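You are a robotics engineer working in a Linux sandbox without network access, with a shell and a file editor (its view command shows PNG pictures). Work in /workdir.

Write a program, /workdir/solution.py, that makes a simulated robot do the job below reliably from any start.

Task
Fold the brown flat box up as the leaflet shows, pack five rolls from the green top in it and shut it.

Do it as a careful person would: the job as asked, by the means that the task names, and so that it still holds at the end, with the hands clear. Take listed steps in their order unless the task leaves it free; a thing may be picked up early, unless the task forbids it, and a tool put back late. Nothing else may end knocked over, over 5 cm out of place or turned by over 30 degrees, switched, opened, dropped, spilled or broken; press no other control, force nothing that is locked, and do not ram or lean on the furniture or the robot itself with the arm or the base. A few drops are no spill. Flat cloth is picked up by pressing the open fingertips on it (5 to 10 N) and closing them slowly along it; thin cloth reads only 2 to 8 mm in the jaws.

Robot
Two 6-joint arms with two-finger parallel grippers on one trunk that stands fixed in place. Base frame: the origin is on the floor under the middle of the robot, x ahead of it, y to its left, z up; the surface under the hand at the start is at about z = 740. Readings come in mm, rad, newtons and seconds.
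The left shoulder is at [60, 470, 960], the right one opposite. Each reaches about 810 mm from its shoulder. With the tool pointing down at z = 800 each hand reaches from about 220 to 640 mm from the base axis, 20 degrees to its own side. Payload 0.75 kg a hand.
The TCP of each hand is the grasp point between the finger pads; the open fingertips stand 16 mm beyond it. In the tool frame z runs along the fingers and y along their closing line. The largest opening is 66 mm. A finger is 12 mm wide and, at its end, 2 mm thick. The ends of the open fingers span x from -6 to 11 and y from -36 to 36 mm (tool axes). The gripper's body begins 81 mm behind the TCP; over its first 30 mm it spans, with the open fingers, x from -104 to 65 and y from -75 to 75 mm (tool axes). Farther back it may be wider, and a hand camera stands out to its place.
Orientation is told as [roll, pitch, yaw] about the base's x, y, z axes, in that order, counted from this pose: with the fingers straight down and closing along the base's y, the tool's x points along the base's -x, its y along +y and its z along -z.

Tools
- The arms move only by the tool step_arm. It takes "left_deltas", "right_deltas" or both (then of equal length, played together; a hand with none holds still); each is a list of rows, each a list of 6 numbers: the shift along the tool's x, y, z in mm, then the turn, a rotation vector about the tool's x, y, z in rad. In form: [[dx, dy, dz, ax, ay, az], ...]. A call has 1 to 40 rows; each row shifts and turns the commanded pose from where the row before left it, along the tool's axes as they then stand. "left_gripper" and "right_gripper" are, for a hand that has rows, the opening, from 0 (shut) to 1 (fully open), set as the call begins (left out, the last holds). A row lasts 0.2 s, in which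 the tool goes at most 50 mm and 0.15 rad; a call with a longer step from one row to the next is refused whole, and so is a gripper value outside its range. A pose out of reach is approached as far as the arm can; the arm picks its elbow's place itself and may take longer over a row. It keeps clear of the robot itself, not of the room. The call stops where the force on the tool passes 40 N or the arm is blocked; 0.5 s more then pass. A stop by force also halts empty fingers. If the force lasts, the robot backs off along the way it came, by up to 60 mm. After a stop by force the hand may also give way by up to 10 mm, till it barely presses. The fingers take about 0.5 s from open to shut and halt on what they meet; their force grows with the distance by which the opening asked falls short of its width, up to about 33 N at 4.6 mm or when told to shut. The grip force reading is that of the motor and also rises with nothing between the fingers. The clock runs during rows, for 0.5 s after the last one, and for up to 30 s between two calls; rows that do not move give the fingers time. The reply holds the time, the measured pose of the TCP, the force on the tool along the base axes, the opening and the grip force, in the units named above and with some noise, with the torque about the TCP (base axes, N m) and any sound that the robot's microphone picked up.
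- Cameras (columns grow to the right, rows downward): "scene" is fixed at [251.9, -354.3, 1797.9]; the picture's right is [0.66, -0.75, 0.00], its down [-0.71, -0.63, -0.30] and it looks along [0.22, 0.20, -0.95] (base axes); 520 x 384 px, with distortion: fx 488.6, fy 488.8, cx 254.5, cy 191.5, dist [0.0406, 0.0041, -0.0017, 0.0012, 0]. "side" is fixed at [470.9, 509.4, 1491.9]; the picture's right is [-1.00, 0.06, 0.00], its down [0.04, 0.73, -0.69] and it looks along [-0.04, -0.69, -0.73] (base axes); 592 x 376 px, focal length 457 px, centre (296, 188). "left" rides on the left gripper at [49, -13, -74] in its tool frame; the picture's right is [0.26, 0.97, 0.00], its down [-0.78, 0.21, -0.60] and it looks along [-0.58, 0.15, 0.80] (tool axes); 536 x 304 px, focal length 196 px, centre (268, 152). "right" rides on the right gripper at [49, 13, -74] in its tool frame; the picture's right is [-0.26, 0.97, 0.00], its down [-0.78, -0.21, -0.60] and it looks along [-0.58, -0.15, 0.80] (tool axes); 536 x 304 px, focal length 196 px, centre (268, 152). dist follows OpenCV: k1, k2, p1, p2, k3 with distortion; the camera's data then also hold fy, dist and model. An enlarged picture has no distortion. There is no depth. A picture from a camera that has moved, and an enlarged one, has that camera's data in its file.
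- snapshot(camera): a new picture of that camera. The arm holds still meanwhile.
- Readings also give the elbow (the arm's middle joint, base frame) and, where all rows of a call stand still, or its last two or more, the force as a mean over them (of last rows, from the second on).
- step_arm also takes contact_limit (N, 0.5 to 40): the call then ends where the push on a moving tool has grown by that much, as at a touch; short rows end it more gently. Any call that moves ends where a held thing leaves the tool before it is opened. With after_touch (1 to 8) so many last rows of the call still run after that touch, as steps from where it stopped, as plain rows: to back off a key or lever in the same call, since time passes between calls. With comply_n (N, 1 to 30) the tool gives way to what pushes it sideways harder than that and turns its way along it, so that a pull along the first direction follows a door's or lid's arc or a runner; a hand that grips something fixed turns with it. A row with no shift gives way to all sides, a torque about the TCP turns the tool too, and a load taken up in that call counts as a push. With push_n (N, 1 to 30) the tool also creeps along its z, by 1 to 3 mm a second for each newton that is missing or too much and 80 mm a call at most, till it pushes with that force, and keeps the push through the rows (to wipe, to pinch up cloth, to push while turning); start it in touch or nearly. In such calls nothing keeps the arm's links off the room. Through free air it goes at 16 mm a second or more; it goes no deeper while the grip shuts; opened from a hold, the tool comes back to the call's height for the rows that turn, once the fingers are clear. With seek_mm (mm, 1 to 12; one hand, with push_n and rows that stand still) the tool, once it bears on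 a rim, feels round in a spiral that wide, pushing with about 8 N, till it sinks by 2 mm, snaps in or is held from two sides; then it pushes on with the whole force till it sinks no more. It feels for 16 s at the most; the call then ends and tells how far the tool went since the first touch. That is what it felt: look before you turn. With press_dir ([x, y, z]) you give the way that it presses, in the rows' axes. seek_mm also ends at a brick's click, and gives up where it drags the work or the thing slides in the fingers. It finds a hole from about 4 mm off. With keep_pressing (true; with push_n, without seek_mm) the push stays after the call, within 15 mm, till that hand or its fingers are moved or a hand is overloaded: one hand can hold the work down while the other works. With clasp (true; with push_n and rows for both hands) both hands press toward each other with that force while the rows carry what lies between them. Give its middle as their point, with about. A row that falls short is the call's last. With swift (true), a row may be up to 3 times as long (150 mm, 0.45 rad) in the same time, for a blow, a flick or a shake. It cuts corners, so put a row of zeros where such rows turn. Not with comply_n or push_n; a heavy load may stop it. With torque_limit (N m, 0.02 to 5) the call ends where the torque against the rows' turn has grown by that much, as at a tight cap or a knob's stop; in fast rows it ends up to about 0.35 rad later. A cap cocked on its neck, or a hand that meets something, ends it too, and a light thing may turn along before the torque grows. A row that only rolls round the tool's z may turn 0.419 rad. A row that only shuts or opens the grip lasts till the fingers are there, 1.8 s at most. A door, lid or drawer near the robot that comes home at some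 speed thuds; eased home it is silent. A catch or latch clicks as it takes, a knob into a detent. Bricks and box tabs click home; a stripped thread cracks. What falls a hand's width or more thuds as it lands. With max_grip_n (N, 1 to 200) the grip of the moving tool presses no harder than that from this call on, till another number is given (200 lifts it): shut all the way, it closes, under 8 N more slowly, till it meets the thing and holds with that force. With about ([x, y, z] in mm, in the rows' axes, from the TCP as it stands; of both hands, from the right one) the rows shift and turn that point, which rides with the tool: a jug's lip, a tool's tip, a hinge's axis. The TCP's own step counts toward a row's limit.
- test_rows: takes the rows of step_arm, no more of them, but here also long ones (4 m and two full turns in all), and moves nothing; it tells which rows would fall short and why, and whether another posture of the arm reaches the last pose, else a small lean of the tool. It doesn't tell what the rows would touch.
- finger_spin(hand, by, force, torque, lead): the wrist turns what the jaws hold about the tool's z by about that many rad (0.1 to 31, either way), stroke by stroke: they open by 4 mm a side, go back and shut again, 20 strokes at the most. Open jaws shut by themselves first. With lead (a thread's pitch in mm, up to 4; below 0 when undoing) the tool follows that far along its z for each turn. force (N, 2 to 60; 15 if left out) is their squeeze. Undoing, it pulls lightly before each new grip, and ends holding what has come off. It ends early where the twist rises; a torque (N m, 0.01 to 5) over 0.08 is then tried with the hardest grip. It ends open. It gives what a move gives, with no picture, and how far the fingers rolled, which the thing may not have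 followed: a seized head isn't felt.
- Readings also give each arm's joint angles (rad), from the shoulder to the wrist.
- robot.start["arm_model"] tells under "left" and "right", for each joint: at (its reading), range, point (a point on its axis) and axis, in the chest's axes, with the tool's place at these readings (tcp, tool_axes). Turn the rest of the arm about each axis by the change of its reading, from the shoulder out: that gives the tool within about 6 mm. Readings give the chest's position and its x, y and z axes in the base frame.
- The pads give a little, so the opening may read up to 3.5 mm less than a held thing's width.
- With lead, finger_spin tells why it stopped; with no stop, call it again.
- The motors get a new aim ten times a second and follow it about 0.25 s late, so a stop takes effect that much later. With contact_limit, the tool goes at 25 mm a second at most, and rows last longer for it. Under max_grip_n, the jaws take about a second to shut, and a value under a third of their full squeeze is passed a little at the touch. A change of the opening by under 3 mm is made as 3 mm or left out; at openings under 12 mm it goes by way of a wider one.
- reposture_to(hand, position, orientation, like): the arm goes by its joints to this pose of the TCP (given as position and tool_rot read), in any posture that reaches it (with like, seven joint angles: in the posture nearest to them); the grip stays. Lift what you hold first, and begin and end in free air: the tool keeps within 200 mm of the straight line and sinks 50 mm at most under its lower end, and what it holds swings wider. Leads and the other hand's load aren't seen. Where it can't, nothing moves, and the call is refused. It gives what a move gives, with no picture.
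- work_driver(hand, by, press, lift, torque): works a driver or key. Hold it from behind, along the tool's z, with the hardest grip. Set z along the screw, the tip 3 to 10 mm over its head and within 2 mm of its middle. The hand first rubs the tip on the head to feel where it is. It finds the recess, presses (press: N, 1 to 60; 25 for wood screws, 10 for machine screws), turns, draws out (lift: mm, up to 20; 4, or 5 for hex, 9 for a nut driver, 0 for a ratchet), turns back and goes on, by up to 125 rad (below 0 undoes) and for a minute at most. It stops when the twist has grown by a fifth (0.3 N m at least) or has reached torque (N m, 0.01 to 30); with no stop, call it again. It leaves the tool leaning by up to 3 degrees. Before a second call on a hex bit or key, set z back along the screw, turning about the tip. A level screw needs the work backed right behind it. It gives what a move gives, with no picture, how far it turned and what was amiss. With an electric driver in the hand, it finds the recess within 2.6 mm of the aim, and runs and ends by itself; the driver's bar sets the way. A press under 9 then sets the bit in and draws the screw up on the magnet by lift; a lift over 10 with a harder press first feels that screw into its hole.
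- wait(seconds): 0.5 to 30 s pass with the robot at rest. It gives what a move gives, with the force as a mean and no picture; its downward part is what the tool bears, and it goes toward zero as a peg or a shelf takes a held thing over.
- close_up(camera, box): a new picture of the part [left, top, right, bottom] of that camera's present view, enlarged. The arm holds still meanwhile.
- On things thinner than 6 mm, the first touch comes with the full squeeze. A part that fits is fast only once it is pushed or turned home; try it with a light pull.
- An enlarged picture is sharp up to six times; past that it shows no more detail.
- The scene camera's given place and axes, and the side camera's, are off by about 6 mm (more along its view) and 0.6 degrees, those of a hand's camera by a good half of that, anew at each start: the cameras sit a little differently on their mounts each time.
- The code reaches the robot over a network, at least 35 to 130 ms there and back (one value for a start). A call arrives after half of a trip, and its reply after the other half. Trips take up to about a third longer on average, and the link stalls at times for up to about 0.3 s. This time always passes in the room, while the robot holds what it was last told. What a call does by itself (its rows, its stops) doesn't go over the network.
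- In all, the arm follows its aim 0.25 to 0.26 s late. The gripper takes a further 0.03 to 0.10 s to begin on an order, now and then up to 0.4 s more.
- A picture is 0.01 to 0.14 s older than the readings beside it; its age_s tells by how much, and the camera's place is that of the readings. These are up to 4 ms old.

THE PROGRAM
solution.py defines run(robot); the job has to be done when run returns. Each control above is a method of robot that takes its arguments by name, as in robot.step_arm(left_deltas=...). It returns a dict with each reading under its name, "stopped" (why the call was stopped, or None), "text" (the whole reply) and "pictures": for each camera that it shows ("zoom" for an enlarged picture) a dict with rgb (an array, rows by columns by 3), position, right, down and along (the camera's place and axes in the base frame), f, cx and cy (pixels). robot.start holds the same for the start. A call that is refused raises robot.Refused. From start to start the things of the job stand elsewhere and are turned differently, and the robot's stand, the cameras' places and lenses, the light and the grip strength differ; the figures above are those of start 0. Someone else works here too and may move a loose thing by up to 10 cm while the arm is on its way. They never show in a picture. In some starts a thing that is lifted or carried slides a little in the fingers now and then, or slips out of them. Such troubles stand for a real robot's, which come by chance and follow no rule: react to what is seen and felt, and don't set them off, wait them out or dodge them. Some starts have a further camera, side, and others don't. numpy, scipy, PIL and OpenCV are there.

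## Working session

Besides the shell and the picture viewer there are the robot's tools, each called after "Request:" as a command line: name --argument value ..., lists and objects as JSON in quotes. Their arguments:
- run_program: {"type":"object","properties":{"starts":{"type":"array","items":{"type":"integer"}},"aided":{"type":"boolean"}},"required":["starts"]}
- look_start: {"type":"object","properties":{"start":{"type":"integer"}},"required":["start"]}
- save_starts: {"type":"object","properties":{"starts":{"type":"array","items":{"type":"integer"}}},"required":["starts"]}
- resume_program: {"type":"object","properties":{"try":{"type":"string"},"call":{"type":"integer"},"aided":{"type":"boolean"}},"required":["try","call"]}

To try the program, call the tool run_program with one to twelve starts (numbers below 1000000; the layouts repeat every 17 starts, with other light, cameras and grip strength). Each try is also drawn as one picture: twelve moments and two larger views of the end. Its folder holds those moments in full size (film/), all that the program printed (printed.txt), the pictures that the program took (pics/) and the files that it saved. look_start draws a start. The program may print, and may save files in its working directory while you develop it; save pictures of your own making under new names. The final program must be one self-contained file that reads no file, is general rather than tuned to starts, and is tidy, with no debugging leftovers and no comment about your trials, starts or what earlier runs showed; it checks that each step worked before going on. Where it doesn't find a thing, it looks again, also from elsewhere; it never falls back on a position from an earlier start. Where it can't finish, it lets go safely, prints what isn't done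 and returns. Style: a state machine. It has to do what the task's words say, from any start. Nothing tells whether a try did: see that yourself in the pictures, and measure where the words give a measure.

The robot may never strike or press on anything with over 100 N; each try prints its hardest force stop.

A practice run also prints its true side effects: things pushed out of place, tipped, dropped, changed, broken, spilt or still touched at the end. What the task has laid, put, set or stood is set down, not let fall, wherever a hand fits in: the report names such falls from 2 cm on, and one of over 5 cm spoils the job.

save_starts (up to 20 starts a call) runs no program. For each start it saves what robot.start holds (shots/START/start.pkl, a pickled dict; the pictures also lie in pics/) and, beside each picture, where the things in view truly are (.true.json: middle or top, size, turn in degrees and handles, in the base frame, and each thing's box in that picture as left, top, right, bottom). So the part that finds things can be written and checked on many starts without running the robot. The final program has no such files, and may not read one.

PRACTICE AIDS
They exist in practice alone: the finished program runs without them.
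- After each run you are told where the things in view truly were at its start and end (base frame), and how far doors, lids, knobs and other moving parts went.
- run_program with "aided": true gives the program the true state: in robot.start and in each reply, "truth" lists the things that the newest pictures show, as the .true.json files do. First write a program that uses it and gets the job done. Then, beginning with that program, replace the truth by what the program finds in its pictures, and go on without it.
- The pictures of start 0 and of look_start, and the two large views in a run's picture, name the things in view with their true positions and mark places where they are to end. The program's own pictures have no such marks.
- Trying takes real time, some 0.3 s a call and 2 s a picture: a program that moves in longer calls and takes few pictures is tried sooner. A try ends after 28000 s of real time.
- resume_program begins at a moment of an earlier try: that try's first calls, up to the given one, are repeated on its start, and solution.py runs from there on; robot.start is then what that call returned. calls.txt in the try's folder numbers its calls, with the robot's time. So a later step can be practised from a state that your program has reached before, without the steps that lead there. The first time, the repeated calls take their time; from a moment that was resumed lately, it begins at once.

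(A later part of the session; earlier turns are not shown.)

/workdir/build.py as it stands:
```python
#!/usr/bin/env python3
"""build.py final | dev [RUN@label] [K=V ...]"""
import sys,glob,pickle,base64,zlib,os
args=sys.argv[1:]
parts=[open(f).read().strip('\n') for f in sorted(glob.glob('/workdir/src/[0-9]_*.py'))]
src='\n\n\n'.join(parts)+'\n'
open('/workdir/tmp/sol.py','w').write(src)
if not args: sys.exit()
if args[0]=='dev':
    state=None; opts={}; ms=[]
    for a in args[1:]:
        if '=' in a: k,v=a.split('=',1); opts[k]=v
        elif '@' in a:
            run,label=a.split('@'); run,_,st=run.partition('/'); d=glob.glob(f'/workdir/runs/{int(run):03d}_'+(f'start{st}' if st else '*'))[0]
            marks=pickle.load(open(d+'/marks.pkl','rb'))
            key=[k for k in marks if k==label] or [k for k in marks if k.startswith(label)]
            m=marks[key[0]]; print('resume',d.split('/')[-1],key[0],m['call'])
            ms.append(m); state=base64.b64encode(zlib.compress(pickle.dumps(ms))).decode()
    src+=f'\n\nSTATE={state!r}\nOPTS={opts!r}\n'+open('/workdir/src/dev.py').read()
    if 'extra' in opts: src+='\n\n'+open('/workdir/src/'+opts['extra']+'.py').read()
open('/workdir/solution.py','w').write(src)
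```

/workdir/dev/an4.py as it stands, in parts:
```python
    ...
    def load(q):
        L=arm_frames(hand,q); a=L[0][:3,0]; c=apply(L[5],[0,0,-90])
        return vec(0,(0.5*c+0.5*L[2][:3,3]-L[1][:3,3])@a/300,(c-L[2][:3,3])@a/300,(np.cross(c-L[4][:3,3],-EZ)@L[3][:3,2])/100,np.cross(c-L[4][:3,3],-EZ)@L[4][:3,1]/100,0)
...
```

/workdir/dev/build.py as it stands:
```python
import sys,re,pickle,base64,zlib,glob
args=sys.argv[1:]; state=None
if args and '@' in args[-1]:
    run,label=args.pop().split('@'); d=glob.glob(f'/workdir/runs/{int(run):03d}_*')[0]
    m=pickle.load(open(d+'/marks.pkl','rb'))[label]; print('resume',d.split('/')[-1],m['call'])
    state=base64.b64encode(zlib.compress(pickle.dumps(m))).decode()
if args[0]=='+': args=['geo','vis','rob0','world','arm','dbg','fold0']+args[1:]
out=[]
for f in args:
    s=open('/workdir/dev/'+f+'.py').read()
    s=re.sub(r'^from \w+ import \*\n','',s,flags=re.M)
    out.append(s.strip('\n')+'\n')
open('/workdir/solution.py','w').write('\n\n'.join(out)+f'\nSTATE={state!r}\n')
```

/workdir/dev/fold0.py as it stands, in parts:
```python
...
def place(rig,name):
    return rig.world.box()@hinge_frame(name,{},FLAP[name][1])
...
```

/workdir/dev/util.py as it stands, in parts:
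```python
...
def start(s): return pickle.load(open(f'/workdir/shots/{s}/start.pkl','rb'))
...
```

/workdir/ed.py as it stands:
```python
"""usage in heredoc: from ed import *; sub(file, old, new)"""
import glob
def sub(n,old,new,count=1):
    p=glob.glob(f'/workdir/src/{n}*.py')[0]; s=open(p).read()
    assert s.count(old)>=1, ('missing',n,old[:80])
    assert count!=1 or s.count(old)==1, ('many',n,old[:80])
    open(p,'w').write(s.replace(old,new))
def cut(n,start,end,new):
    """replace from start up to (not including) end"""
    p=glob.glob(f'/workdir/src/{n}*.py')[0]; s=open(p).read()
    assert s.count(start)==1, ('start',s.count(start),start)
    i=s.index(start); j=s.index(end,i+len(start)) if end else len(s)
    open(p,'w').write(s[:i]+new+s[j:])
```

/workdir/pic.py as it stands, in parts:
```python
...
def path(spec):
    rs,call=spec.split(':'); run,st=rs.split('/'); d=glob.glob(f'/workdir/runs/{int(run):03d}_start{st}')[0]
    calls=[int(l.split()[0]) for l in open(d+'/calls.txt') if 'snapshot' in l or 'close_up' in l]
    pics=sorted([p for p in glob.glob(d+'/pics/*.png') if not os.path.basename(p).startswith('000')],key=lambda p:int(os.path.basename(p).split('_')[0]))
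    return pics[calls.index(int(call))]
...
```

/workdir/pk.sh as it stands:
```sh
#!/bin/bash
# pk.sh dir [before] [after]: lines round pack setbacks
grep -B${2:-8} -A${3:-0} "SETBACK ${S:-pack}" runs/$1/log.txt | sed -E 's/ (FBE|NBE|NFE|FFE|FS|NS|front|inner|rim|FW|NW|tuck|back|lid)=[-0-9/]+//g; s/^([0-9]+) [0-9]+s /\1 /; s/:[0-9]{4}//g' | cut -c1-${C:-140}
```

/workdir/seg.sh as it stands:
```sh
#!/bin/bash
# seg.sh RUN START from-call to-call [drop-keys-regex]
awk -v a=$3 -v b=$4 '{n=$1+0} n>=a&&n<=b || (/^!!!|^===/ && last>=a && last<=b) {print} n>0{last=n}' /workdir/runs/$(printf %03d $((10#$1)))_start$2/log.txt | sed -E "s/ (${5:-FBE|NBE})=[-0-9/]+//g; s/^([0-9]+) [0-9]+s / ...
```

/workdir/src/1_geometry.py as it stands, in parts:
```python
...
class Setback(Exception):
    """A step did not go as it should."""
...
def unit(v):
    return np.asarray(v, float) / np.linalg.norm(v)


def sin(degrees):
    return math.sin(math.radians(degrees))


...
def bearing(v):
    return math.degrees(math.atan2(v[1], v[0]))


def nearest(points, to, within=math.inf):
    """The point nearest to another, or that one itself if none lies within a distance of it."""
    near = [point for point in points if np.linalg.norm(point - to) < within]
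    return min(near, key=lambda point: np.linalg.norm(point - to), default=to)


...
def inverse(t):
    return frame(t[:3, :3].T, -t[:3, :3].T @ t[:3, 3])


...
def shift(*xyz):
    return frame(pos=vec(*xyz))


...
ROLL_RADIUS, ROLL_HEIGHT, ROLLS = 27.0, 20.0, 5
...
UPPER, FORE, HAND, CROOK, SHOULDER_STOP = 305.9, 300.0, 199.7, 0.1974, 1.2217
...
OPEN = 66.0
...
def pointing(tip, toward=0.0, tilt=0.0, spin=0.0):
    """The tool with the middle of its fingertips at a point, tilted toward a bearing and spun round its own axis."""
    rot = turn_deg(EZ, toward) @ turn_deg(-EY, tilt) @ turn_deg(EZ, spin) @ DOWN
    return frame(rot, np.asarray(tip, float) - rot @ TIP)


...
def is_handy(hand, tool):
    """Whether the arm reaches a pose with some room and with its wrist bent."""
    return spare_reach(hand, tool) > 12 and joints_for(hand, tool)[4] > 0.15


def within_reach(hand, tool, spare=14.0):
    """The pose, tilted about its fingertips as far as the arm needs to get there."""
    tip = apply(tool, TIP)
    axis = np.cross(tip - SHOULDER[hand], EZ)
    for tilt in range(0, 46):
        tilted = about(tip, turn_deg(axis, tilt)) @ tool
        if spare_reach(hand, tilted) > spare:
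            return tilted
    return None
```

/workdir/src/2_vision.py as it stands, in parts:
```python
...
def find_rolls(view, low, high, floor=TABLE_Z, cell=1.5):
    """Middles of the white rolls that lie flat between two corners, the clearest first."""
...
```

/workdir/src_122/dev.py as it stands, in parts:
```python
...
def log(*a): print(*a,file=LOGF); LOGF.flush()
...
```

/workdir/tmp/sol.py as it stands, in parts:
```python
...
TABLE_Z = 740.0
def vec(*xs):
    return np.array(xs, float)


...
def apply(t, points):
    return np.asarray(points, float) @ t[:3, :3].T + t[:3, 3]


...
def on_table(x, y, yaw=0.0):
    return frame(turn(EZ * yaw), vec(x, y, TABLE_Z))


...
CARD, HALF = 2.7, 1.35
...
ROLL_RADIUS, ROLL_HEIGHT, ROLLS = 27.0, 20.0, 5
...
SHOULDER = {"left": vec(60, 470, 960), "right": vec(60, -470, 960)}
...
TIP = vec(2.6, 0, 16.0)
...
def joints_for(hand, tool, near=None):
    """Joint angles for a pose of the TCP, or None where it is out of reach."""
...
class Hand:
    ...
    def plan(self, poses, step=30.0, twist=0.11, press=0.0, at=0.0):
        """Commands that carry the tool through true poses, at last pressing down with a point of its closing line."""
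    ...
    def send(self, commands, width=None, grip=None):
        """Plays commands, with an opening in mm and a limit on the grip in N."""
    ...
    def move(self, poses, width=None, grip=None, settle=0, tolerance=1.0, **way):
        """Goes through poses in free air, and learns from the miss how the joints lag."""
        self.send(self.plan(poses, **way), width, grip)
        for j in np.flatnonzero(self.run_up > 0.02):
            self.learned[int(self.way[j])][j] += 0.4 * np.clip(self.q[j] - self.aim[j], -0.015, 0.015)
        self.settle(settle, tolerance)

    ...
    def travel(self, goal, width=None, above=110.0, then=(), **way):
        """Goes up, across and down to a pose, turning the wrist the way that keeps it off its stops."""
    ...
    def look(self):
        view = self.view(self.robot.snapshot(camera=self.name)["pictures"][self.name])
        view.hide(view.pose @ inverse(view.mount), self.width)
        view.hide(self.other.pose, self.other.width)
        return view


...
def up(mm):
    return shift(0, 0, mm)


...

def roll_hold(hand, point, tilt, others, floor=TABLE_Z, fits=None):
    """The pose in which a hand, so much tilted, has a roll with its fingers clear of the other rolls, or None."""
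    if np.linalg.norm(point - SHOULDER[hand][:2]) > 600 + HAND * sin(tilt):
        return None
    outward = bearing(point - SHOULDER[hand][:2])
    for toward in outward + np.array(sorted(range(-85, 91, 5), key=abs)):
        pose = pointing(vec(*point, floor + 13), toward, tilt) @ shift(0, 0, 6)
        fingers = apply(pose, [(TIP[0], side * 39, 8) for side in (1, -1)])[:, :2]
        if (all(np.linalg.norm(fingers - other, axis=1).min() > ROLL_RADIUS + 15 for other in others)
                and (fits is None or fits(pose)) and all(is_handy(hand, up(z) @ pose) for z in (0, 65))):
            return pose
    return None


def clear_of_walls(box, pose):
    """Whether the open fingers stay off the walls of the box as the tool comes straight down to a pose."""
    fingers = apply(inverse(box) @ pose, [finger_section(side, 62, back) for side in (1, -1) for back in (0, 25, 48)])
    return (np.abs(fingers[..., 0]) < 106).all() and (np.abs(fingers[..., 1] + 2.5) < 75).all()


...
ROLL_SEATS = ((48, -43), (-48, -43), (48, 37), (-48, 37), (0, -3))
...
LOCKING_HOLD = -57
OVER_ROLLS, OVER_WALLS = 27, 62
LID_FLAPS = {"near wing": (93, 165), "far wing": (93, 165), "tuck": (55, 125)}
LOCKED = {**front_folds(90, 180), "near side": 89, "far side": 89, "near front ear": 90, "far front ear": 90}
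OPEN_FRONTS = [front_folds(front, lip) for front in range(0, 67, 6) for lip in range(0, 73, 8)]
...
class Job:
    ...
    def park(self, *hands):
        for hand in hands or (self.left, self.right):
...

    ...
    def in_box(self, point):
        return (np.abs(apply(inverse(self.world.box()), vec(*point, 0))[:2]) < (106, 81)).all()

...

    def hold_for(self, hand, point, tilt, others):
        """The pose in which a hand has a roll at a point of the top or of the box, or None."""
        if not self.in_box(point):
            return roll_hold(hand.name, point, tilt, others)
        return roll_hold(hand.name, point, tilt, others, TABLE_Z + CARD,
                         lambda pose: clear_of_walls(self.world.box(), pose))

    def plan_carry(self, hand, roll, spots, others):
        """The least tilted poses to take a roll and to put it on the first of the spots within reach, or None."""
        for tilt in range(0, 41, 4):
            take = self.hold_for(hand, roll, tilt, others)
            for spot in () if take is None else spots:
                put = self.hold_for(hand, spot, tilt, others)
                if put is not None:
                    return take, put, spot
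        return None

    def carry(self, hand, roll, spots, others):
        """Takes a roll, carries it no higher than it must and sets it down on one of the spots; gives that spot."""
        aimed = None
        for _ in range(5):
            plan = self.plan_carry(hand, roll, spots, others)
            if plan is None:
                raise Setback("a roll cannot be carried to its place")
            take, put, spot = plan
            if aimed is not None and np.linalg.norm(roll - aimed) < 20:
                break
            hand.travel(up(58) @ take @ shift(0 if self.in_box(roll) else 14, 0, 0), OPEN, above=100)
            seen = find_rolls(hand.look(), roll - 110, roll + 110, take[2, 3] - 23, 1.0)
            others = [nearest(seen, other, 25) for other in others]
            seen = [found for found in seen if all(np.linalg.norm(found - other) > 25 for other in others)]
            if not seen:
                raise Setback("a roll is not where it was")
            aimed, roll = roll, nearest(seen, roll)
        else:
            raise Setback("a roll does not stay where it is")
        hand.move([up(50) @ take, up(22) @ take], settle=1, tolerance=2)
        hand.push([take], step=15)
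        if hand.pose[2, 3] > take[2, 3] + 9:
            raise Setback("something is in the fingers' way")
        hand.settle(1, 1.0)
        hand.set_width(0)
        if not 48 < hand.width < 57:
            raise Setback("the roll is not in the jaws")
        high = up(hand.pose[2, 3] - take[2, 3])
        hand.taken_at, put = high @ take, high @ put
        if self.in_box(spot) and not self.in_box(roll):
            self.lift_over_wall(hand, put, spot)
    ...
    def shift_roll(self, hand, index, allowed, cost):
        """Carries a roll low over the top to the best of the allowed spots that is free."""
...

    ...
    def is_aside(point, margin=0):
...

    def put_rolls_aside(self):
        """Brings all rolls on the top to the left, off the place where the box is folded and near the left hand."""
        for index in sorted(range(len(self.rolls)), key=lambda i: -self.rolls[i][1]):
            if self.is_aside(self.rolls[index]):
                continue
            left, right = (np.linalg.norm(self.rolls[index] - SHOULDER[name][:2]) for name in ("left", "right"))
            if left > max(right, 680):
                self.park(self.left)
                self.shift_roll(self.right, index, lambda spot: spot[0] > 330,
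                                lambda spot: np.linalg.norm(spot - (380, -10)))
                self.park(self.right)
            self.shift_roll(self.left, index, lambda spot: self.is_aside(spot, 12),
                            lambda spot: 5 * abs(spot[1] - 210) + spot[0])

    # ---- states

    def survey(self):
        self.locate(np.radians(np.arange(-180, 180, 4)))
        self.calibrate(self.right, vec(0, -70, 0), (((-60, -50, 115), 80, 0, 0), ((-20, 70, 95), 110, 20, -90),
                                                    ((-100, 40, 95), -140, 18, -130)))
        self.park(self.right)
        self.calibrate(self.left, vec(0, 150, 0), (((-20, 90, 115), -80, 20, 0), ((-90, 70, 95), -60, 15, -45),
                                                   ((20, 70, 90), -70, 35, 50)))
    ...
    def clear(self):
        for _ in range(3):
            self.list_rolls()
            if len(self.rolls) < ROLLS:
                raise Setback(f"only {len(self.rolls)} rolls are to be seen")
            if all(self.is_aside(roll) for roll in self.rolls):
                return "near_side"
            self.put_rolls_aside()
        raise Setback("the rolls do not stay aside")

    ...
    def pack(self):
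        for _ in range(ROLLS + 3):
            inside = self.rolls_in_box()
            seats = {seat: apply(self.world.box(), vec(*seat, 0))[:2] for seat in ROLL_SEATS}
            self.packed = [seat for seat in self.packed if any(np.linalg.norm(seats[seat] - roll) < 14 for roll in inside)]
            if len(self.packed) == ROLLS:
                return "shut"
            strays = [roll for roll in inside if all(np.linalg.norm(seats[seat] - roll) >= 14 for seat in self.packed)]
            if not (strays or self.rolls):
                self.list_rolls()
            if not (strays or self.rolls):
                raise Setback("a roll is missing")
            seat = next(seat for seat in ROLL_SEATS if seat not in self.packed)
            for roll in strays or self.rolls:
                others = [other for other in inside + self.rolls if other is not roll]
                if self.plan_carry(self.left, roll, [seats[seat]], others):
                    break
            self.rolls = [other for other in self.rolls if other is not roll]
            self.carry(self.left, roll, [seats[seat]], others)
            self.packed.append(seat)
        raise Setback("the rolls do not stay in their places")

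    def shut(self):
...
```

```bash
cd /workdir; S=lid_flaps C=190 ./pk.sh 123_start224 7 3; echo; S=lid_flaps C=190 ./pk.sh 123_start229 7 3; grep -h "FAIL" runs/123_start22[49]/log.txt | cut -c1-200; cat lk.py | head -40
```

```text
672 fold R3 tip 5,-277,13 miss 5,6,3 w56 g0 F11,9,0 | box 431 -53 -4 
673 fold R5 tip 4,-279,69 miss 4,4,0 w56 g0 F-2,-2,-7 | box 430 -55 -5 
674 measure_flap R8 tip -50,-338,192 miss 0,1,0 w66 g0 F12,3,-2 | box 430 -55 -5 
675 SEE right measure_flap ok clash 0.12 0.2s box 422 -82 -4.5 err [ -7.6 -27.5   0.5]
676 measure_flap R8 tip -55,-230,115 miss 5,3,4 w66 g0 F-8,-7,2 | box 430 -55 -5 
677 SEE right measure_flap FAIL clash 0.54 0.4s box 422 -82 -4.5 err [ -7.6 -27.5   0.5]
677 SEE right measure_flap FAIL clash 0.54 0.4s box 422 -82 -4.5 err [ -7.6 -27.5   0.5]
!!! SETBACK lid_flaps the box does not look as expected observe <- look_from <- measure_flap <- fold_flap <- lid_flaps
678 park R17 tip -81,-528,247 miss 3,-2,3 w66 g0 F-8,4,-5 | box 430 -55 -5 
679 SEE scene locate ok clash 0.07 0.5s box 427 -52 -4.3 err [-2.5  3.4  0.7]
680 SEE scene recover ok clash 0.08 0.5s box 428 -51 -4.4 err [-2.2  3.6  0.6]

724 fold R3 tip 1,-280,13 miss 1,4,2 w56 g0 F9,5,0 | box 418 -60 -1 
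725 fold R5 tip 1,-283,68 miss 1,1,-1 w56 g0 F-2,-0,-7 | box 417 -62 -1 
726 measure_flap R8 tip -51,-338,191 miss -1,0,-0 w66 g0 F11,3,-1 | box 417 -62 -1 
727 SEE right measure_flap ok clash 0.03 0.8s box 409 -93 -1.4 err [ -7.9 -31.   -0.4]
728 measure_flap R8 tip -59,-232,113 miss 1,1,2 w66 g0 F-7,-5,1 | box 417 -62 -1 
729 SEE right measure_flap FAIL clash 0.67 0.6s box 409 -93 -1.4 err [ -7.9 -31.   -0.4]
729 SEE right measure_flap FAIL clash 0.67 0.5s box 409 -93 -1.4 err [ -7.9 -31.   -0.4]
!!! SETBACK lid_flaps the box does not look as expected observe <- look_from <- measure_flap <- fold_flap <- lid_flaps
730 let_go R2 tip -59,-232,114 miss 0,0,0 w66 g0 F-6,-4,2 | box 417 -62 -1 
731 let_go R6 tip -59,-231,189 miss 0,1,1 w66 g0 F0,2,-7 | box 417 -62 -1 
732 park R14 tip -100,-509,246 miss -1,1,2 w66 g0 F-6,2,-3 | box 417 -62 -1 
432 SEE right press_tabs_home:1615 FAIL clash 0.56 0.1s box 398 -86 -1.3 err [16.4  0.2  0.7] 
677 SEE right measure_flap:1450 FAIL clash 0.54 0.4s box 422 -82 -4.5 err [ -7.6 -27.5   0.5] tuck=90/41 NBE=89/86
677 SEE right measure_flap:1450 FAIL clash 0.54 0.4s box 422 -82 -4.5 err [ -7.6 -27.5   0.5] tuck=90/41 NBE=89/86
729 SEE right measure_flap:1450 FAIL clash 0.67 0.6s box 409 -93 -1.4 err [ -7.9 -31.   -0.4] tuck=88/39
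729 SEE right measure_flap:1450 FAIL clash 0.67 0.5s box 409 -93 -1.4 err [ -7.9 -31.   -0.4] tuck=88/39
"""offline access to recorded looks"""
import sys,glob,pickle,os
sys.path.insert(0,'/workdir/tmp')
from sol import *
np.set_printoptions(linewidth=200,suppress=True,precision=1)
def looks(pattern):
    for f in sorted(glob.glob(f'/workdir/runs/{pattern}/looks.pkl')):
        with open(f,'rb') as h:
            while True:
                try: d=pickle.load(h)
                except EOFError: break
                d['run']=f.split('/')[-2]; yield d
def view_of(d):
    p=dict(d['picture']); p['rgb']=np.ascontiguousarray(cv2.imdecode(p['rgb'],1)[:,:,::-1])
    v=View(d['name'],p); v.joints,v.mount,v.rgb=d['joints'],d['mount'],p['rgb']
    w=World(); w.x,w.cov=d['x'].copy(),d['cov'].copy(); v.pose=w.camera(v)
    if 'hidden' in d: v.hidden=np.unpackbits(d['hidden'])[:v.hidden.size].reshape(v.hidden.shape)
    elif d['name']!='scene': v.hide(v.pose@inverse(v.mount),{'pin':50,'bring':40}.get(d['where'].split(':')[0],66))
    return v,w
def draw(v,w,gain=1.3,scale=1.5,colour=(0,0,255)):
    im=cv2.resize(np.clip(v.rgb[:,:,::-1]*gain,0,255).astype(np.uint8),None,fx=scale,fy=scale,interpolation=cv2.INTER_CUBIC)
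    if w is not None:
        im[cv2.resize(v.hidden,im.shape[1::-1])>0,0]=150
        fr=panel_frames(w.folds()); B=w.box_in(v)
        for n in PANELS:
            for p in edges_in_view(v,n,B@fr[n])[1]: cv2.circle(im,tuple(int(c) for c in (p+0.5)*scale),1,colour,-1)
    return im
def sheet(ims,cols=2,name='/workdir/tmp/m.png'):
    h,w=ims[0].shape[:2]; ims=[cv2.resize(i,(w,h)) for i in ims]
    while len(ims)%cols: ims.append(np.zeros_like(ims[0]))
    cv2.imwrite(name,np.vstack([np.hstack(ims[i:i+cols]) for i in range(0,len(ims),cols)]))
if __name__=='__main__':
    ims=[]
    for a in sys.argv[1:]:
        run,ns=a.split(':')
        for d in looks(run.replace('/','_start')):
            if str(d['n']) in ns.split(','):
                v,w=view_of(d); w.x=d['after']; im=draw(v,None if os.environ.get('RAW') else w,float(os.environ.get('GAIN',1.3)),1.3); cv2.putText(im,f"{d['run']} {d['n']}",(5,15),0,0.5,(0,255,255)); ims.append(im)
    sheet(ims,2 if len(ims)>1 else 1)
```

```bash
cd /workdir; python3 lk.py 123/224:675,677 123/229:727,729; ./seg.sh 123 224 650 675 "FBE|NBE|NFE|FFE|FS|NS|front|inner|rim|FW|NW" 170
```

```text
650 SEE right measure_flap ok clash 0.03 0.3s box 419 -86 -3.5 err [-3.2  3.1  0.5] tuck=25/27
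651 measure_flap R8 tip -57,-231,114 miss 3,2,2 w66 g0 F-8,-6,2 | tuck=27 box 422 -89 -4 
652 SEE right measure_flap ok clash 0.02 0.4s box 420 -86 -3.7 err [-2.5  2.7  0.3] tuck=30/27
653 fold_flap R6 tip 2,-298,39 miss 2,0,1 w66 g0 F3,2,4 | tuck=27 box 422 -89 -4 
654 SEE right fold_flap ok clash 0.03 0.1s box 420 -87 -3.8 err [-2.5  2.4  0.2] 
655 land R1 tip 1,-298,37 miss 1,1,0 w66 g0 F1,1,5 | tuck=27 box 422 -89 -4 
656 land R1 tip 0,-298,36 miss 0,1,-1 w66 g0 F10,4,-6 | tuck=27 box 422 -89 -4 
657 land R3 tip 1,-299,7 miss 1,0,1 w66 g0 F4,2,5 | tuck=27 box 422 -89 -4 
658 land R1 tip 1,-300,5 miss 1,-1,-1 w66 g0 F10,3,-5 | tuck=27 box 422 -89 -4 
659 land R1 tip -2,-299,5 miss -2,-1,-2 w66 g0 F8,3,-8 | tuck=27 box 422 -89 -4 
660 land R4 tip -1,-300,3 miss -1,-1,2 w66 g0 F-2,1,27 | tuck=27 box 423 -89 -4 
661 fold R1 tip -0,-297,4 miss -0,2,2 w60 g6 F-1,4,28 | tuck=27 box 423 -89 -4 
662 fold R8 tip 2,-293,9 miss 2,-2,2 w57 g7 F-14,-10,23 | tuck=46 box 425 -87 -4 
663 fold R6 tip 3,-286,14 miss 3,-1,2 w51 g7 F-10,-15,26 | tuck=64 box 432 -85 -5 
664 fold R6 tip 4,-279,16 miss 4,0,1 w42 g6 F-8,-16,24 | tuck=75 box 435 -75 -6 
665 fold R5 tip 2,-271,18 miss 2,2,3 w36 g1 F-4,-3,4 | tuck=75 box 437 -61 -6 [held thing]
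667 fold R1 tip 3,-271,17 miss 3,2,3 w36 g2 F-11,-17,28 | tuck=75 box 437 -61 -6 
668 fold R3 tip 3,-269,17 miss 3,-1,8 w36 g12 F-13,-18,31 | tuck=76 box 438 -59 -6 
669 fold R1 tip 5,-266,17 miss 5,-2,8 w35 g11 F-11,-16,27 | tuck=77 box 437 -56 -6 
670 fold R2 tip 5,-265,18 miss 5,5,3 w41 g8 F12,10,3 | tuck=65 box 432 -53 -5 
671 fold R3 tip 4,-271,17 miss 4,6,3 w48 g0 F11,9,2 | tuck=41 box 431 -53 -4 
672 fold R3 tip 5,-277,13 miss 5,6,3 w56 g0 F11,9,0 | tuck=41 box 431 -53 -4 
673 fold R5 tip 4,-279,69 miss 4,4,0 w56 g0 F-2,-2,-7 | tuck=41 box 430 -55 -5 
674 measure_flap R8 tip -50,-338,192 miss 0,1,0 w66 g0 F12,3,-2 | tuck=41 box 430 -55 -5 
675 SEE right measure_flap ok clash 0.12 0.2s box 422 -82 -4.5 err [ -7.6 -27.5   0.5] tuck=90/41
```

View /workdir/tmp/m.png

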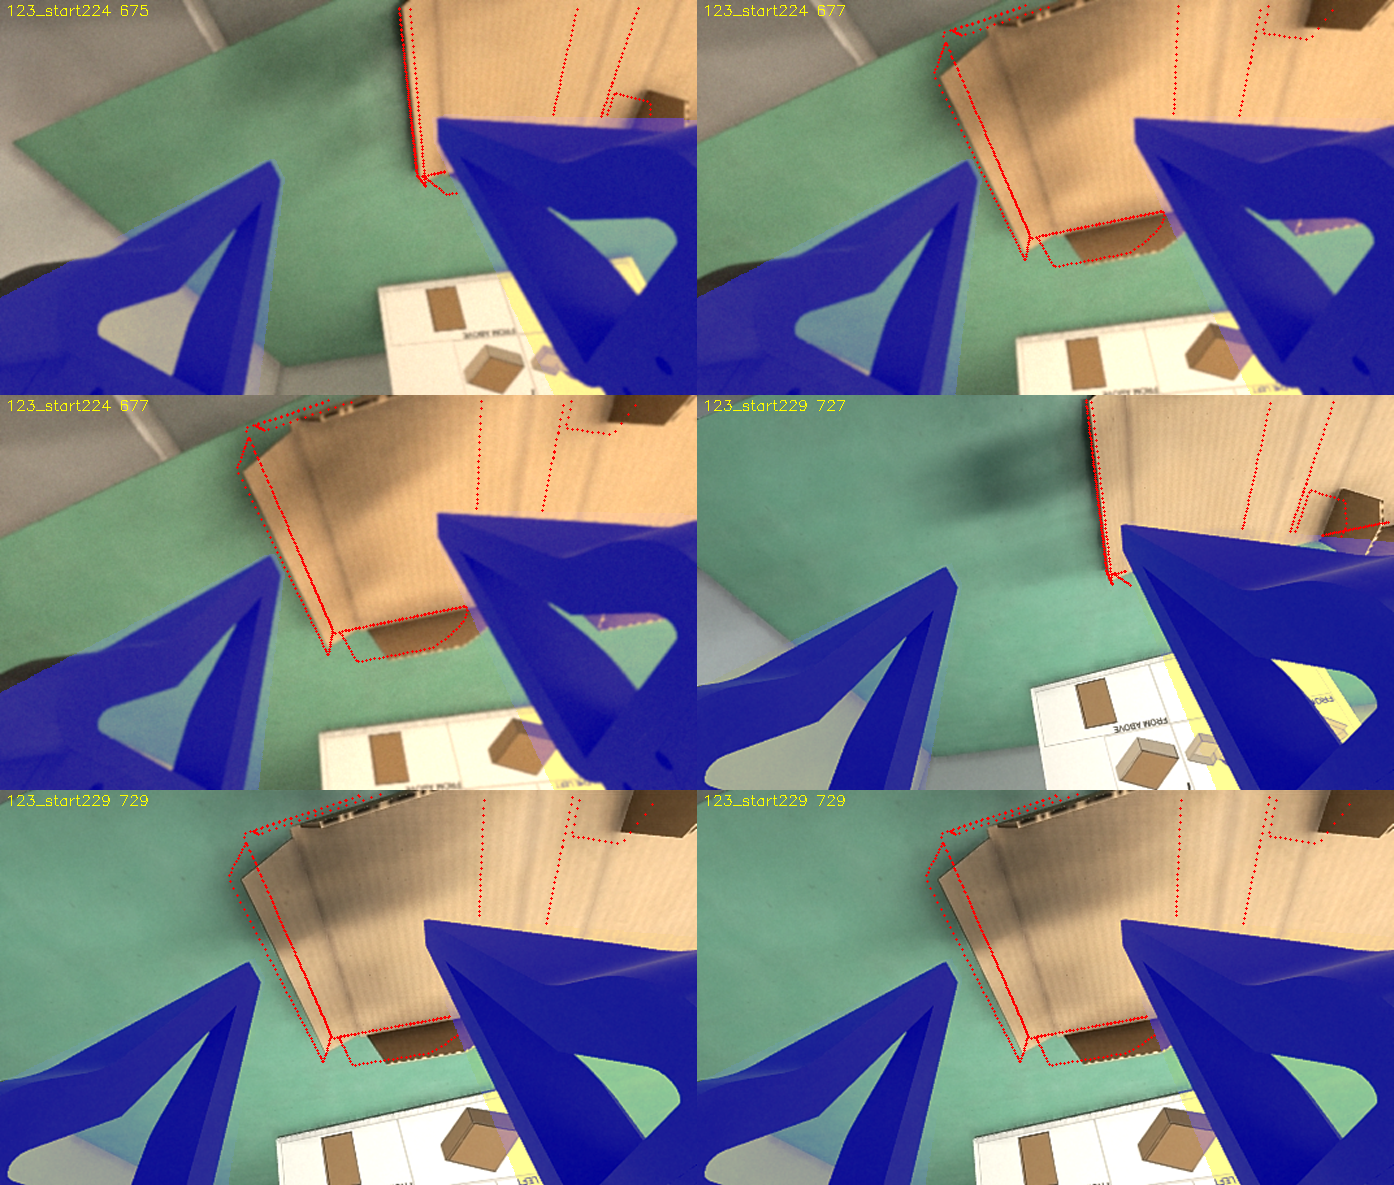

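```bash
cd /workdir; python3 - <<'E'
from ed import *
sub(5,'''        fingers = apply(pose, [(TIP[0], side * 39, 8) for side in (1, -1)])[:, :2]
        if (all(np.linalg.norm(fingers - other, axis=1).min() > ROLL_RADIUS + 15 for other in others)
''','''        parts = apply(pose, [(TIP[0], side * 39, 8) for side in (1, -1)] + [(65, y, -81) for y in (-45, 0, 45)])
        low = parts[parts[:, 2] < floor + ROLL_HEIGHT + 12, :2]
        if (all(np.linalg.norm(low - other, axis=1).min() > ROLL_RADIUS + 15 for other in others)
''')
sub(6,'for tilt in range(0, 41, 4):','for tilt in range(0, 53, 4):')
E
./build.py; cat > tmp/t9.py <<'E'
import sys; sys.path.insert(0,'/workdir/tmp')
from sol import *
for by in (60,17):
    box=on_table(395,by)
    for seat in ROLL_SEATS:
        p=apply(box,vec(*seat,0))[:2]
        others=[apply(box,vec(*s,0))[:2] for s in ROLL_SEATS[:ROLL_SEATS.index(seat)]]
        print(by,seat,[t for t in range(0,53,4) if roll_hold('left',p,t,others,TABLE_Z+CARD,lambda pose:clear_of_walls(box,pose)) is not None])
for hand,p in (('right',(635,-25)),('right',(655,-25)),('right',(680,-50)),('left',(700,83)),('right',(380,-10)),('left',(290,210)),('left',(420,210)),('left',(550,210))):
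    out=[]
    for t in range(0,53,4):
        pose=roll_hold(hand,vec(*p),t,[])
        if pose is not None: q=joints_for(hand,pose); out.append(f'{t}:{q[3]:.1f},{q[4]:.2f}')
    print(hand,p,round(np.linalg.norm(vec(*p)-SHOULDER[hand][:2])),' '.join(out))
E
python3 tmp/t9.py; python3 - <<'E'
import pickle
d=pickle.load(open('/workdir/shots/0/start.pkl','rb'))
for j in d['arm_model']['right']['joints'] if 'joints' in d['arm_model']['right'] else d['arm_model']['right']: print(j)
E
```

```text
60 (48, -43) [4, 8, 12, 16, 20, 24, 28, 32, 36, 40, 44, 48, 52]
60 (-48, -43) [0, 4, 8, 12, 16, 20, 24, 28, 32, 36, 40, 44, 48, 52]
60 (48, 37) [0, 4, 8, 12, 16, 20, 24, 28, 36, 40, 44]
60 (-48, 37) [0, 4, 8, 12, 16, 20, 24]
60 (0, -3) [0, 4, 8, 12, 16, 20, 24, 28, 32, 36, 40, 44, 48, 52]
17 (48, -43) [16, 20, 24, 28, 32, 36, 40, 44, 48, 52]
17 (-48, -43) [0, 4, 8, 12, 16, 20, 24, 28, 32, 36, 40, 44, 48, 52]
17 (48, 37) [0, 4, 8, 12, 16, 20, 24]
17 (-48, 37) [0, 4, 8, 12, 16, 20, 24, 28]
17 (0, -3) [0, 4, 8, 12, 16, 20, 24, 28, 32, 36, 40, 44, 48, 52]
right (635, -25) 727 52:-0.0,0.17
right (655, -25) 743 
right (680, -50) 749 
left (700, 83) 748 
right (380, -10) 560 0:0.0,1.19 4:0.0,1.06 8:-0.0,0.93 12:-0.0,0.81 16:-0.0,0.69 20:0.0,0.57 24:-0.0,0.45 28:-0.0,0.33 32:-0.0,0.21 36:-0.9,0.17 40:-1.5,0.22 44:-2.2,0.20 48:-2.5,0.30 52:-3.1,0.38
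left (290, 210) 347 0:-0.0,0.61 4:-0.0,0.51 8:0.0,0.41 12:-0.0,0.30 16:-0.0,0.19 20:0.9,0.19 24:1.5,0.18 28:2.5,0.18 32:2.5,0.31 36:2.9,0.42 40:3.1,0.56 44:-3.1,0.70 48:-3.1,0.85 52:-3.1,0.99
left (420, 210) 444 0:-0.0,0.83 4:-0.0,0.72 8:-0.0,0.61 12:-0.0,0.50 16:0.0,0.39 20:0.0,0.28 24:-0.0,0.17 28:1.1,0.17 32:1.7,0.18 36:2.2,0.25 40:2.6,0.33 44:-3.1,0.44 48:3.1,0.56 52:3.1,0.69
left (550, 210) 555 0:-0.0,1.17 4:-0.0,1.04 8:0.0,0.92 12:-0.0,0.79 16:0.0,0.67 20:-0.0,0.55 24:-0.0,0.44 28:-0.0,0.32 32:0.0,0.20 36:0.9,0.16 40:1.5,0.22 44:2.3,0.21 48:2.5,0.31 52:3.1,0.39
at
range
point
axis
slides
tcp
tool_axes
```

```bash
cd /workdir; python3 - <<'E'
from ed import *
cut(5,'def roll_hold(','def clear_of_walls','''def roll_hold(hand, point, tilt, others, box):
    """The pose in which a hand, so much tilted, has a roll with its fingers clear of other rolls and walls, or None."""
    if np.linalg.norm(point - SHOULDER[hand][:2]) > 600 + HAND * sin(tilt):
        return None
    outward = bearing(point - SHOULDER[hand][:2])
    for toward in outward + np.array(sorted(range(-85, 91, 5), key=abs)):
        pose = pointing(vec(*point, floor_at(box, point) + 13), toward, tilt) @ shift(0, 0, 6)
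        fingers = apply(pose, [(TIP[0], side * 39, 8) for side in (1, -1)])[:, :2]
        if (all(np.linalg.norm(fingers - other, axis=1).min() > ROLL_RADIUS + 15 for other in others)
                and clear_of_walls(box, pose) and all(is_handy(hand, up(z) @ pose) for z in (0, 65))):
            return pose
    return None


''')
sub(5,'''    return (np.abs(fingers[..., 0]) < 106).all() and (np.abs(fingers[..., 1] + 2.5) < 75).all()''',
'''    beyond = np.maximum(np.abs(fingers[..., 0]) - 106, np.abs(fingers[..., 1] + 2.5) - 75)
    return (beyond < 0).all() or (beyond > 13).all()''')
sub(5,'def roll_hold(','''def is_in(box, point):
    return (np.abs(apply(inverse(box), vec(*point, 0))[:2]) < (106, 81)).all()


def floor_at(box, point):
    return TABLE_Z + CARD if is_in(box, point) else TABLE_Z


def roll_hold(''')
sub(6,'''        return (np.abs(apply(inverse(self.world.box()), vec(*point, 0))[:2]) < (106, 81)).all()''','''        return is_in(self.world.box(), point)''')
cut(6,'    def hold_for(','    def carry(','''    def plan_carry(self, hand, roll, spots, others):
        """The least tilted poses to take a roll and to put it on the first of the spots within reach, or None."""
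        for tilt in range(0, 41, 4):
            take = roll_hold(hand.name, roll, tilt, others, self.world.box())
            for spot in () if take is None else spots:
                put = roll_hold(hand.name, spot, tilt, others, self.world.box())
                if put is not None:
                    return take, put, spot
        return None

    def sight_roll(self, hand, pose, roll, others):
        """Looks at a roll from above the pose that reaches for it; gives its place and those of the other rolls."""
        hand.travel(up(42) @ pose @ shift(12, 0, -18), OPEN, above=100)
        seen = find_rolls(hand.look(), roll - 110, roll + 110, floor_at(self.world.box(), roll), 1.0)
        others = [nearest(seen, other, 25) for other in others]
        seen = [found for found in seen if all(np.linalg.norm(found - other) > 25 for other in others)]
        if not seen:
            raise Setback("a roll is not where it was")
        return nearest(seen, roll), others

    def drag_roll(self, hand, roll, others):
        """Draws a roll that is too far out to be gripped nearer, with the fingertips on its top; gives its place."""
        inward = unit(SHOULDER[hand.name][:2] - roll)

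        def pose(along, height):
            tip = vec(*(roll + along * inward), TABLE_Z + ROLL_HEIGHT + 2)
            tilted = within_reach(hand.name, pointing(tip, bearing(-inward)), 10, 54)
            if tilted is None:
                raise Setback("a roll is out of reach")
            return up(height) @ tilted

        roll, _ = self.sight_roll(hand, pose(35, 0), roll, others)
        way = np.linalg.norm(roll - SHOULDER[hand.name][:2]) - GRIP_REACH + 30
        hand.move([pose(18, 10)], 10, settle=2, tolerance=2)
        hand.send(hand.plan([pose(18, 0)], 4, 0.1) + hand.plan([pose(18, -1)], 0.5, 0.1, 8)
                  + hand.plan([pose(18 + k * way, -1) for k in (0.25, 0.5, 0.75, 1)], 6, 0.04, 8)
                  + hand.plan([pose(18 + way, 4)], 2, 0.1) + hand.plan([pose(18 + way, 50)], 25, 0.1))
        return roll + way * inward

''')
cut(6,'            hand.travel(up(58) @ take','''        else:
            raise Setback("a roll does not stay where''','''            aimed, (roll, others) = roll, self.sight_roll(hand, take, roll, others)
''')
cut(6,'    def put_rolls_aside(','    # ---- states','''    def put_aside(self, index):
        """Brings a roll on the top to the left, off the place where the box is folded and near the left hand."""
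        left, right = (np.linalg.norm(self.rolls[index] - SHOULDER[name][:2]) for name in ("left", "right"))
        hand = self.right if left > max(right, 680) else self.left
        self.park(hand.other)
        if min(left, right) > GRIP_REACH:
            self.rolls[index] = self.drag_roll(hand, self.rolls[index], self.rolls[:index] + self.rolls[index + 1:])
        if hand is self.right:
            self.shift_roll(hand, index, lambda spot: spot[0] > 330, lambda spot: np.linalg.norm(spot - (380, -10)))
            self.park(hand)
        self.shift_roll(self.left, index, lambda spot: self.is_aside(spot, 12),
                        lambda spot: 5 * abs(spot[1] - 210) + spot[0])

''')
sub(6,'''            self.put_rolls_aside()
''','''            for index in sorted(range(len(self.rolls)), key=lambda i: -self.rolls[i][1]):
                if not self.is_aside(self.rolls[index]):
                    self.put_aside(index)
''')
sub(6,'OVER_ROLLS, OVER_WALLS = 27, 62\n','OVER_ROLLS, OVER_WALLS = 27, 62\nGRIP_REACH = 695\n')
sub(6,'''                if self.plan_carry(self.left, roll, [seats[seat]], others):
                    break
''','''                if self.plan_carry(self.left, roll, [seats[seat]], others):
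                    break
            else:
                if not strays:
                    self.put_aside(0)
                    continue
''')
sub(6,'for _ in range(ROLLS + 3):','for _ in range(2 * ROLLS):')
sub(1,'''def within_reach(hand, tool, spare=14.0):''','''def within_reach(hand, tool, spare=14.0, most=45):''')
sub(1,'for tilt in range(0, 46):','for tilt in range(most + 1):')
E
cat ed.py; grep -n "ROLL_AREA" src/*.py; ./build.py dev 123/226@clear.81 truth=0 setbacks=2 stop=near_side
```

```text
"""usage in heredoc: from ed import *; sub(file, old, new)"""
import glob
def sub(n,old,new,count=1):
    p=glob.glob(f'/workdir/src/{n}*.py')[0]; s=open(p).read()
    assert s.count(old)>=1, ('missing',n,old[:80])
    assert count!=1 or s.count(old)==1, ('many',n,old[:80])
    open(p,'w').write(s.replace(old,new))
def cut(n,start,end,new):
    """replace from start up to (not including) end"""
    p=glob.glob(f'/workdir/src/{n}*.py')[0]; s=open(p).read()
    assert s.count(start)==1, ('start',s.count(start),start)
    i=s.index(start); j=s.index(end,i+len(start)) if end else len(s)
    open(p,'w').write(s[:i]+new+s[j:])
src/6_job.py:6:ROLL_AREA = (220, -260), (700, 340)
src/6_job.py:104:        grid = level_grid(*ROLL_AREA, 5, TABLE_Z)
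src/6_job.py:111:                self.rolls += [roll for roll in find_rolls(view, *ROLL_AREA) if not self.in_box(roll)
resume 123_start226 clear.81 81
```

```bash
cd /workdir; python3 - <<'E'
from ed import *
sub(6,'ROLL_AREA = (220, -260), (700, 340)','ROLL_AREA = (210, -240), (750, 390)')
E
./build.py dev 123/226@clear.81 truth=0 setbacks=2 stop=near_side
```

```text
resume 123_start226 clear.81 81
```

Request:
resume_program --try "123_start226" --call 81 --aided true

```text
start 226: the program ran to its end; ended at 240 s after 69 calls; force stops 0; side effects: none; picture: runs/124_start226/film.png
truly, at the start (base frame, mm): brown flat box middle [481.0, -305.0, 741.0], turned -163.0 degrees; roll middle [437.0, -16.0, 750.0], turned 14.0 degrees; brown flat box inside top [481.0, -306.0, 743.0], turned -163.0 degrees; roll middle [361.0, -34.0, 750.0], turned -86.0 degrees; roll middle [390.0, 119.0, 750.0], turned -11.0 degrees; roll middle [506.0, 76.0, 750.0], turned 55.0 degrees; roll middle [592.0, -81.0, 750.0], turned 110.0 degrees; brown flat box right side middle [353.0, -344.0, 741.0], turned to 0.0 degrees (shut 90.0, open 0.0); brown flat box right back ear middle [385.0, -446.0, 741.0], turned to 0.0 degrees (shut 90.0, open 0.0); brown flat box right front ear middle [322.0, -241.0, 741.0], turned to -0.0 degrees (shut 90.0, open 0.0); brown flat box back wall middle [512.0, -408.0, 741.0], turned to -0.0 degrees (shut 90.0, open 0.0); brown flat box front wall middle [449.0, -201.0, 741.0], turned to -0.0 degrees (shut 90.0, open 0.0); brown flat box wall top middle [440.0, -172.0, 741.0], turned to -0.0 degrees (shut 90.0, open 0.0); brown flat box inner wall middle [431.0, -144.0, 741.0], turned to -0.0 degrees (shut 90.0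, open 0.0); brown flat box right lid wing middle [426.0, -546.0, 741.0], turned to 0.0 degrees (shut 90.0, open 0.0); brown flat box lid middle [543.0, -506.0, 741.0], turned to 0.0 degrees (shut 90.0, open 0.0)
truly, at the end (base frame, mm): brown flat box middle [481.0, -305.0, 741.0], turned -163.0 degrees; roll middle [284.0, 210.0, 750.0], turned -13.0 degrees; brown flat box inside top [481.0, -306.0, 743.0], turned -163.0 degrees; roll middle [351.0, 210.0, 750.0], turned 54.0 degrees; roll middle [417.0, 212.0, 750.0], turned 34.0 degrees; roll middle [484.0, 211.0, 750.0], turned -59.0 degrees; roll middle [547.0, 212.0, 750.0], turned 162.0 degrees; brown flat box right lid wing middle [426.0, -546.0, 741.0], turned to 0.0 degrees (shut 90.0, open 0.0); brown flat box right back ear middle [385.0, -446.0, 741.0], turned to 0.0 degrees (shut 90.0, open 0.0); hinge pin middle [503.0, 522.0, 759.0], turned -90.0 degrees; hinge pin middle [465.0, 522.0, 759.0], turned -90.0 degrees; hinge pin middle [427.0, 522.0, 759.0], turned -90.0 degrees; brown flat box lid middle [543.0, -506.0, 741.0], turned to 0.0 degrees (shut 90.0, open 0.0); brown flat box right side middle [353.0, -344.0, 741.0], turned to 0.0 degrees (shut 90.0, open 0.0); brown flat box lid flap middle [571.0, -601.0, 741.0], turned to 0.0 degrees (shut 90.0, open 0.0); hinge pin middle [389.0, 522.0, 759.0], turned -90.0 degrees
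truly, parts that move: brown flat box right side turns from 90 (shut) to 0 (open) degrees: 0 at the start, 0 to 0 on the way, 0 at the end; brown flat box right back ear turns from 90 (shut) to 0 (open) degrees: 0 at the start, 0 to 0 on the way, 0 at the end; brown flat box right front ear turns from 90 (shut) to 0 (open) degrees: -0 at the start, -0 to -0 on the way, -0 at the end; brown flat box back wall turns from 90 (shut) to 0 (open) degrees: -0 at the start, -0 to -0 on the way, -0 at the end; brown flat box front wall turns from 90 (shut) to 0 (open) degrees: -0 at the start, -0 to -0 on the way, -0 at the end; brown flat box wall top turns from 90 (shut) to 0 (open) degrees: -0 at the start, -0 to -0 on the way, -0 at the end; brown flat box inner wall turns from 90 (shut) to 0 (open) degrees: -0 at the start, -0 to -0 on the way, -0 at the end; brown flat box right lid wing turns from 90 (shut) to 0 (open) degrees: 0 at the start, 0 to 0 on the way, 0 at the end
```

```bash
cd /workdir; sed -E 's/box 481.*//' runs/124_start226/log.txt | cut -c1-110 | sed -n 3,48p
```

```text
83 131s list_rolls:1339 L14 tip 180,508,219 miss 0,1,-1 w66 g0 F-11,10,-2 |  
85 134s park:1278 L14 tip 46,757,244 miss 1,-1,-0 w66 g0 F8,-5,1 |  
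86 139s sight_roll:1716 R20 tip 176,200,68 miss -2,-1,-6 w66 g0 F-11,-5,3 |  
88 140s drag_roll:1737 R2 tip 217,217,34 miss 1,3,2 w10 g0 F-20,-7,3 |  
89 141s drag_roll:1737 R1 tip 219,215,35 miss 2,1,3 w10 g0 F26,10,-6 |  
90 142s drag_roll:1737 R1 tip 218,214,33 miss 2,-0,1 w10 g0 F26,10,-6 |  
91 147s drag_roll:1738 R22 tip 162,189,74 miss 2,-3,2 w10 g0 F1,0,-6 |  
92 150s sight_roll:1716 R9 tip 163,194,61 miss 1,1,0 w66 g0 F-9,-3,2 |  
!!! SETBACK clear a roll cannot be carried to its place carry:1749 <- shift_roll:1804 <- put_aside:1818 <- cle
94 151s let_go:2043 R2 tip 162,194,59 miss -1,-1,-3 w66 g0 F-14,-6,2 |  
95 152s let_go:2044 R5 tip 133,181,127 miss -1,-2,-0 w66 g0 F18,7,-4 |  
96 157s park:1278 R22 tip -258,-223,243 miss 1,4,-1 w66 g0 F-4,5,-5 |  
97 SEE scene locate:1308 ok clash 0.01 0.2s box 477 -307 17.1 err [-3.7 -2.2  0.1] 
=== MARK clear.97 real 15
99 161s list_rolls:1339 L14 tip 178,508,219 miss -2,1,-1 w66 g0 F-11,12,-4 |  
101 165s park:1278 L14 tip 44,757,244 miss -0,-1,-0 w66 g0 F7,-5,0 |  
102 170s sight_roll:1716 R20 tip 171,201,71 miss -2,-1,-3 w66 g0 F-17,-7,3 |  
104 171s drag_roll:1737 R2 tip 213,218,37 miss 2,4,5 w9 g0 F-11,-4,4 |  
105 172s drag_roll:1737 R1 tip 211,215,32 miss -0,0,0 w9 g0 F-10,-3,3 |  
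106 177s drag_roll:1738 R22 tip 160,195,73 miss 1,-0,1 w9 g0 F2,1,-6 |  
107 179s sight_roll:1716 R9 tip 164,195,64 miss 3,-0,3 w66 g0 F3,-0,5 |  
109 180s carry:1756 R2 tip 170,199,27 miss -2,0,-2 w66 g0 F-15,-5,3 |  
110 181s carry:1756 R1 tip 174,200,28 miss 1,1,-1 w66 g0 F24,10,-5 |  
111 182s carry:1757 R2 tip 175,201,11 miss 3,3,4 w66 g0 F-19,-7,5 |  
112 183s carry:1760 R1 tip 176,200,7 miss 3,2,-0 w66 g0 F8,4,-6 |  
113 185s carry:1761 R2 tip 175,200,8 miss 3,2,0 w52 g22 F8,3,1 |  
114 187s carry:1769 R8 tip -2,312,34 miss 2,-2,-1 w52 g22 F12,9,-5 |  
115 188s carry:1769 R1 tip -3,312,35 miss 0,-2,-0 w52 g22 F2,1,-7 |  
116 189s set_down:1790 R2 tip -3,315,11 miss 1,1,3 w52 g22 F-9,-7,4 |  
117 190s set_down:1790 R1 tip -2,315,10 miss 2,1,2 w52 g22 F-7,-6,4 |  
118 191s set_down:1794 R1 tip -2,316,10 miss 2,1,2 w60 g0 F-8,-8,3 |  
119 192s set_down:1795 R3 tip -5,314,77 miss -1,0,-1 w60 g0 F1,0,-7 |  
120 198s park:1278 R23 tip -259,-224,244 miss -1,3,-0 w66 g0 F-6,7,-4 |  
121 201s sight_roll:1716 L14 tip -10,325,65 miss -0,1,-2 w66 g0 F-5,18,1 |  
123 202s carry:1756 L2 tip -8,309,30 miss 0,-2,1 w66 g0 F1,-5,3 |  
124 203s carry:1756 L1 tip -15,310,28 miss -7,-1,-1 w66 g0 F-5,16,2 |  
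125 204s carry:1757 L2 tip -13,305,19 miss -5,-6,12 w66 g0 F1,-1,18 |  
!!! SETBACK clear something is in the fingers' way carry:1759 <- shift_roll:1804 <- put_aside:1820 <- clear:18
126 205s let_go:2043 L2 tip -12,304,19 miss 2,-1,-0 w66 g0 F-1,1,13 |  
127 207s let_go:2044 L6 tip -18,303,98 miss -5,-3,4 w66 g0 F0,-0,-7 |  
128 211s park:1278 L16 tip 43,754,243 miss -2,-4,-1 w66 g0 F7,-5,1 |  
129 SEE scene locate:1308 ok clash 0.01 0.3s box 477 -307 17.1 err [-3.6 -2.2  0.1] 
=== MARK clear.129 real 41
131 215s list_rolls:1339 L14 tip 180,508,218 miss 0,1,-2 w66 g0 F-11,12,-4 |  
133 219s sight_roll:1716 L14 tip -10,315,69 miss -0,-2,2 w66 g0 F-1,5,3 |  
135 220s carry:1756 L2 tip -9,305,30 miss -3,-1,1 w66 g0 F-0,3,3 |  
```

```bash
cd /workdir; cat > tmp/cm.py <<'E'
import sys,glob,re,numpy as np
for pat in sys.argv[1:]:
    A=[];B=[]
    for f in sorted(glob.glob(f'/workdir/runs/{pat}/log.txt')):
        rows=[]
        for l in open(f):
            m=re.match(r'(\d+) \d+s carry:\d+ ([LR])(\d+) tip (\S+) miss (\S+) w(\d+)',l)
            if m: rows.append((int(m[1]),[float(x) for x in m[4].split(',')],[float(x) for x in m[5].split(',')],int(m[6])))
        for a,b in zip(rows,rows[1:]):
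            if b[0]==a[0]+1 and 24<a[1][2]<40 and b[1][2]<22 and a[3]==66:
                A.append(np.hypot(*a[2][:2])); B.append(np.hypot(*b[2][:2]))
                if B[-1]>5: print(f.split('/')[-2],a,b)
    print(pat,len(A),np.percentile(A,[50,90,99]).round(1),np.percentile(B,[50,90,99]).round(1))
E
python3 tmp/cm.py '115*' '117*' '123*'; sed -E 's/box 481.*//' runs/124_start226/log.txt | cut -c1-110 | sed -n 48,60p
```

```text
115_start202 (733, [-115.0, 149.0, 30.0], [2.0, 0.0, 1.0], 66) (734, [-111.0, 144.0, 20.0], [6.0, -4.0, 13.0], 66)
115_start214 (868, [-6.0, 183.0, 29.0], [1.0, -1.0, -0.0], 66) (869, [1.0, 183.0, 17.0], [7.0, -1.0, 10.0], 65)
115* 89 [1.4 2.2 3.7] [1.4 3.  7.1]
117* 92 [1.  2.2 3.6] [1.4 3.1 5. ]
123* 83 [1.4 2.8 4.2] [1.4 3.2 4.2]
135 220s carry:1756 L2 tip -9,305,30 miss -3,-1,1 w66 g0 F-0,3,3 |  
136 221s carry:1756 L1 tip -10,305,27 miss -4,-1,-2 w66 g0 F-7,22,1 |  
137 222s carry:1757 L2 tip -9,303,7 miss -3,-3,0 w66 g0 F0,-4,4 |  
138 223s carry:1760 L1 tip -8,307,4 miss -2,1,-3 w66 g0 F7,-22,-6 |  
139 224s carry:1761 L2 tip -7,307,7 miss -1,1,-0 w53 g21 F-1,-3,-5 |  
140 227s carry:1769 L14 tip 209,469,30 miss -8,-6,-4 w53 g21 F-12,11,2 |  
141 228s carry:1769 L1 tip 214,473,30 miss -3,-2,-3 w53 g22 F-1,-0,-6 |  
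142 229s set_down:1790 L2 tip 215,473,6 miss -2,-2,-2 w53 g22 F-5,5,3 |  
143 230s set_down:1790 L1 tip 216,473,6 miss -0,-1,-2 w53 g22 F13,-14,-5 |  
144 231s set_down:1794 L1 tip 216,473,7 miss -0,-1,-1 w60 g0 F1,-1,-5 |  
145 232s set_down:1795 L3 tip 217,474,76 miss 1,-1,-1 w60 g0 F-0,-0,-6 |  
146 236s park:1278 L17 tip 46,756,243 miss 1,-1,-1 w66 g0 F8,-5,1 |  
148 240s list_rolls:1339 L14 tip 179,507,220 miss -1,0,-0 w66 g0 F-11,12,-5 |  
```

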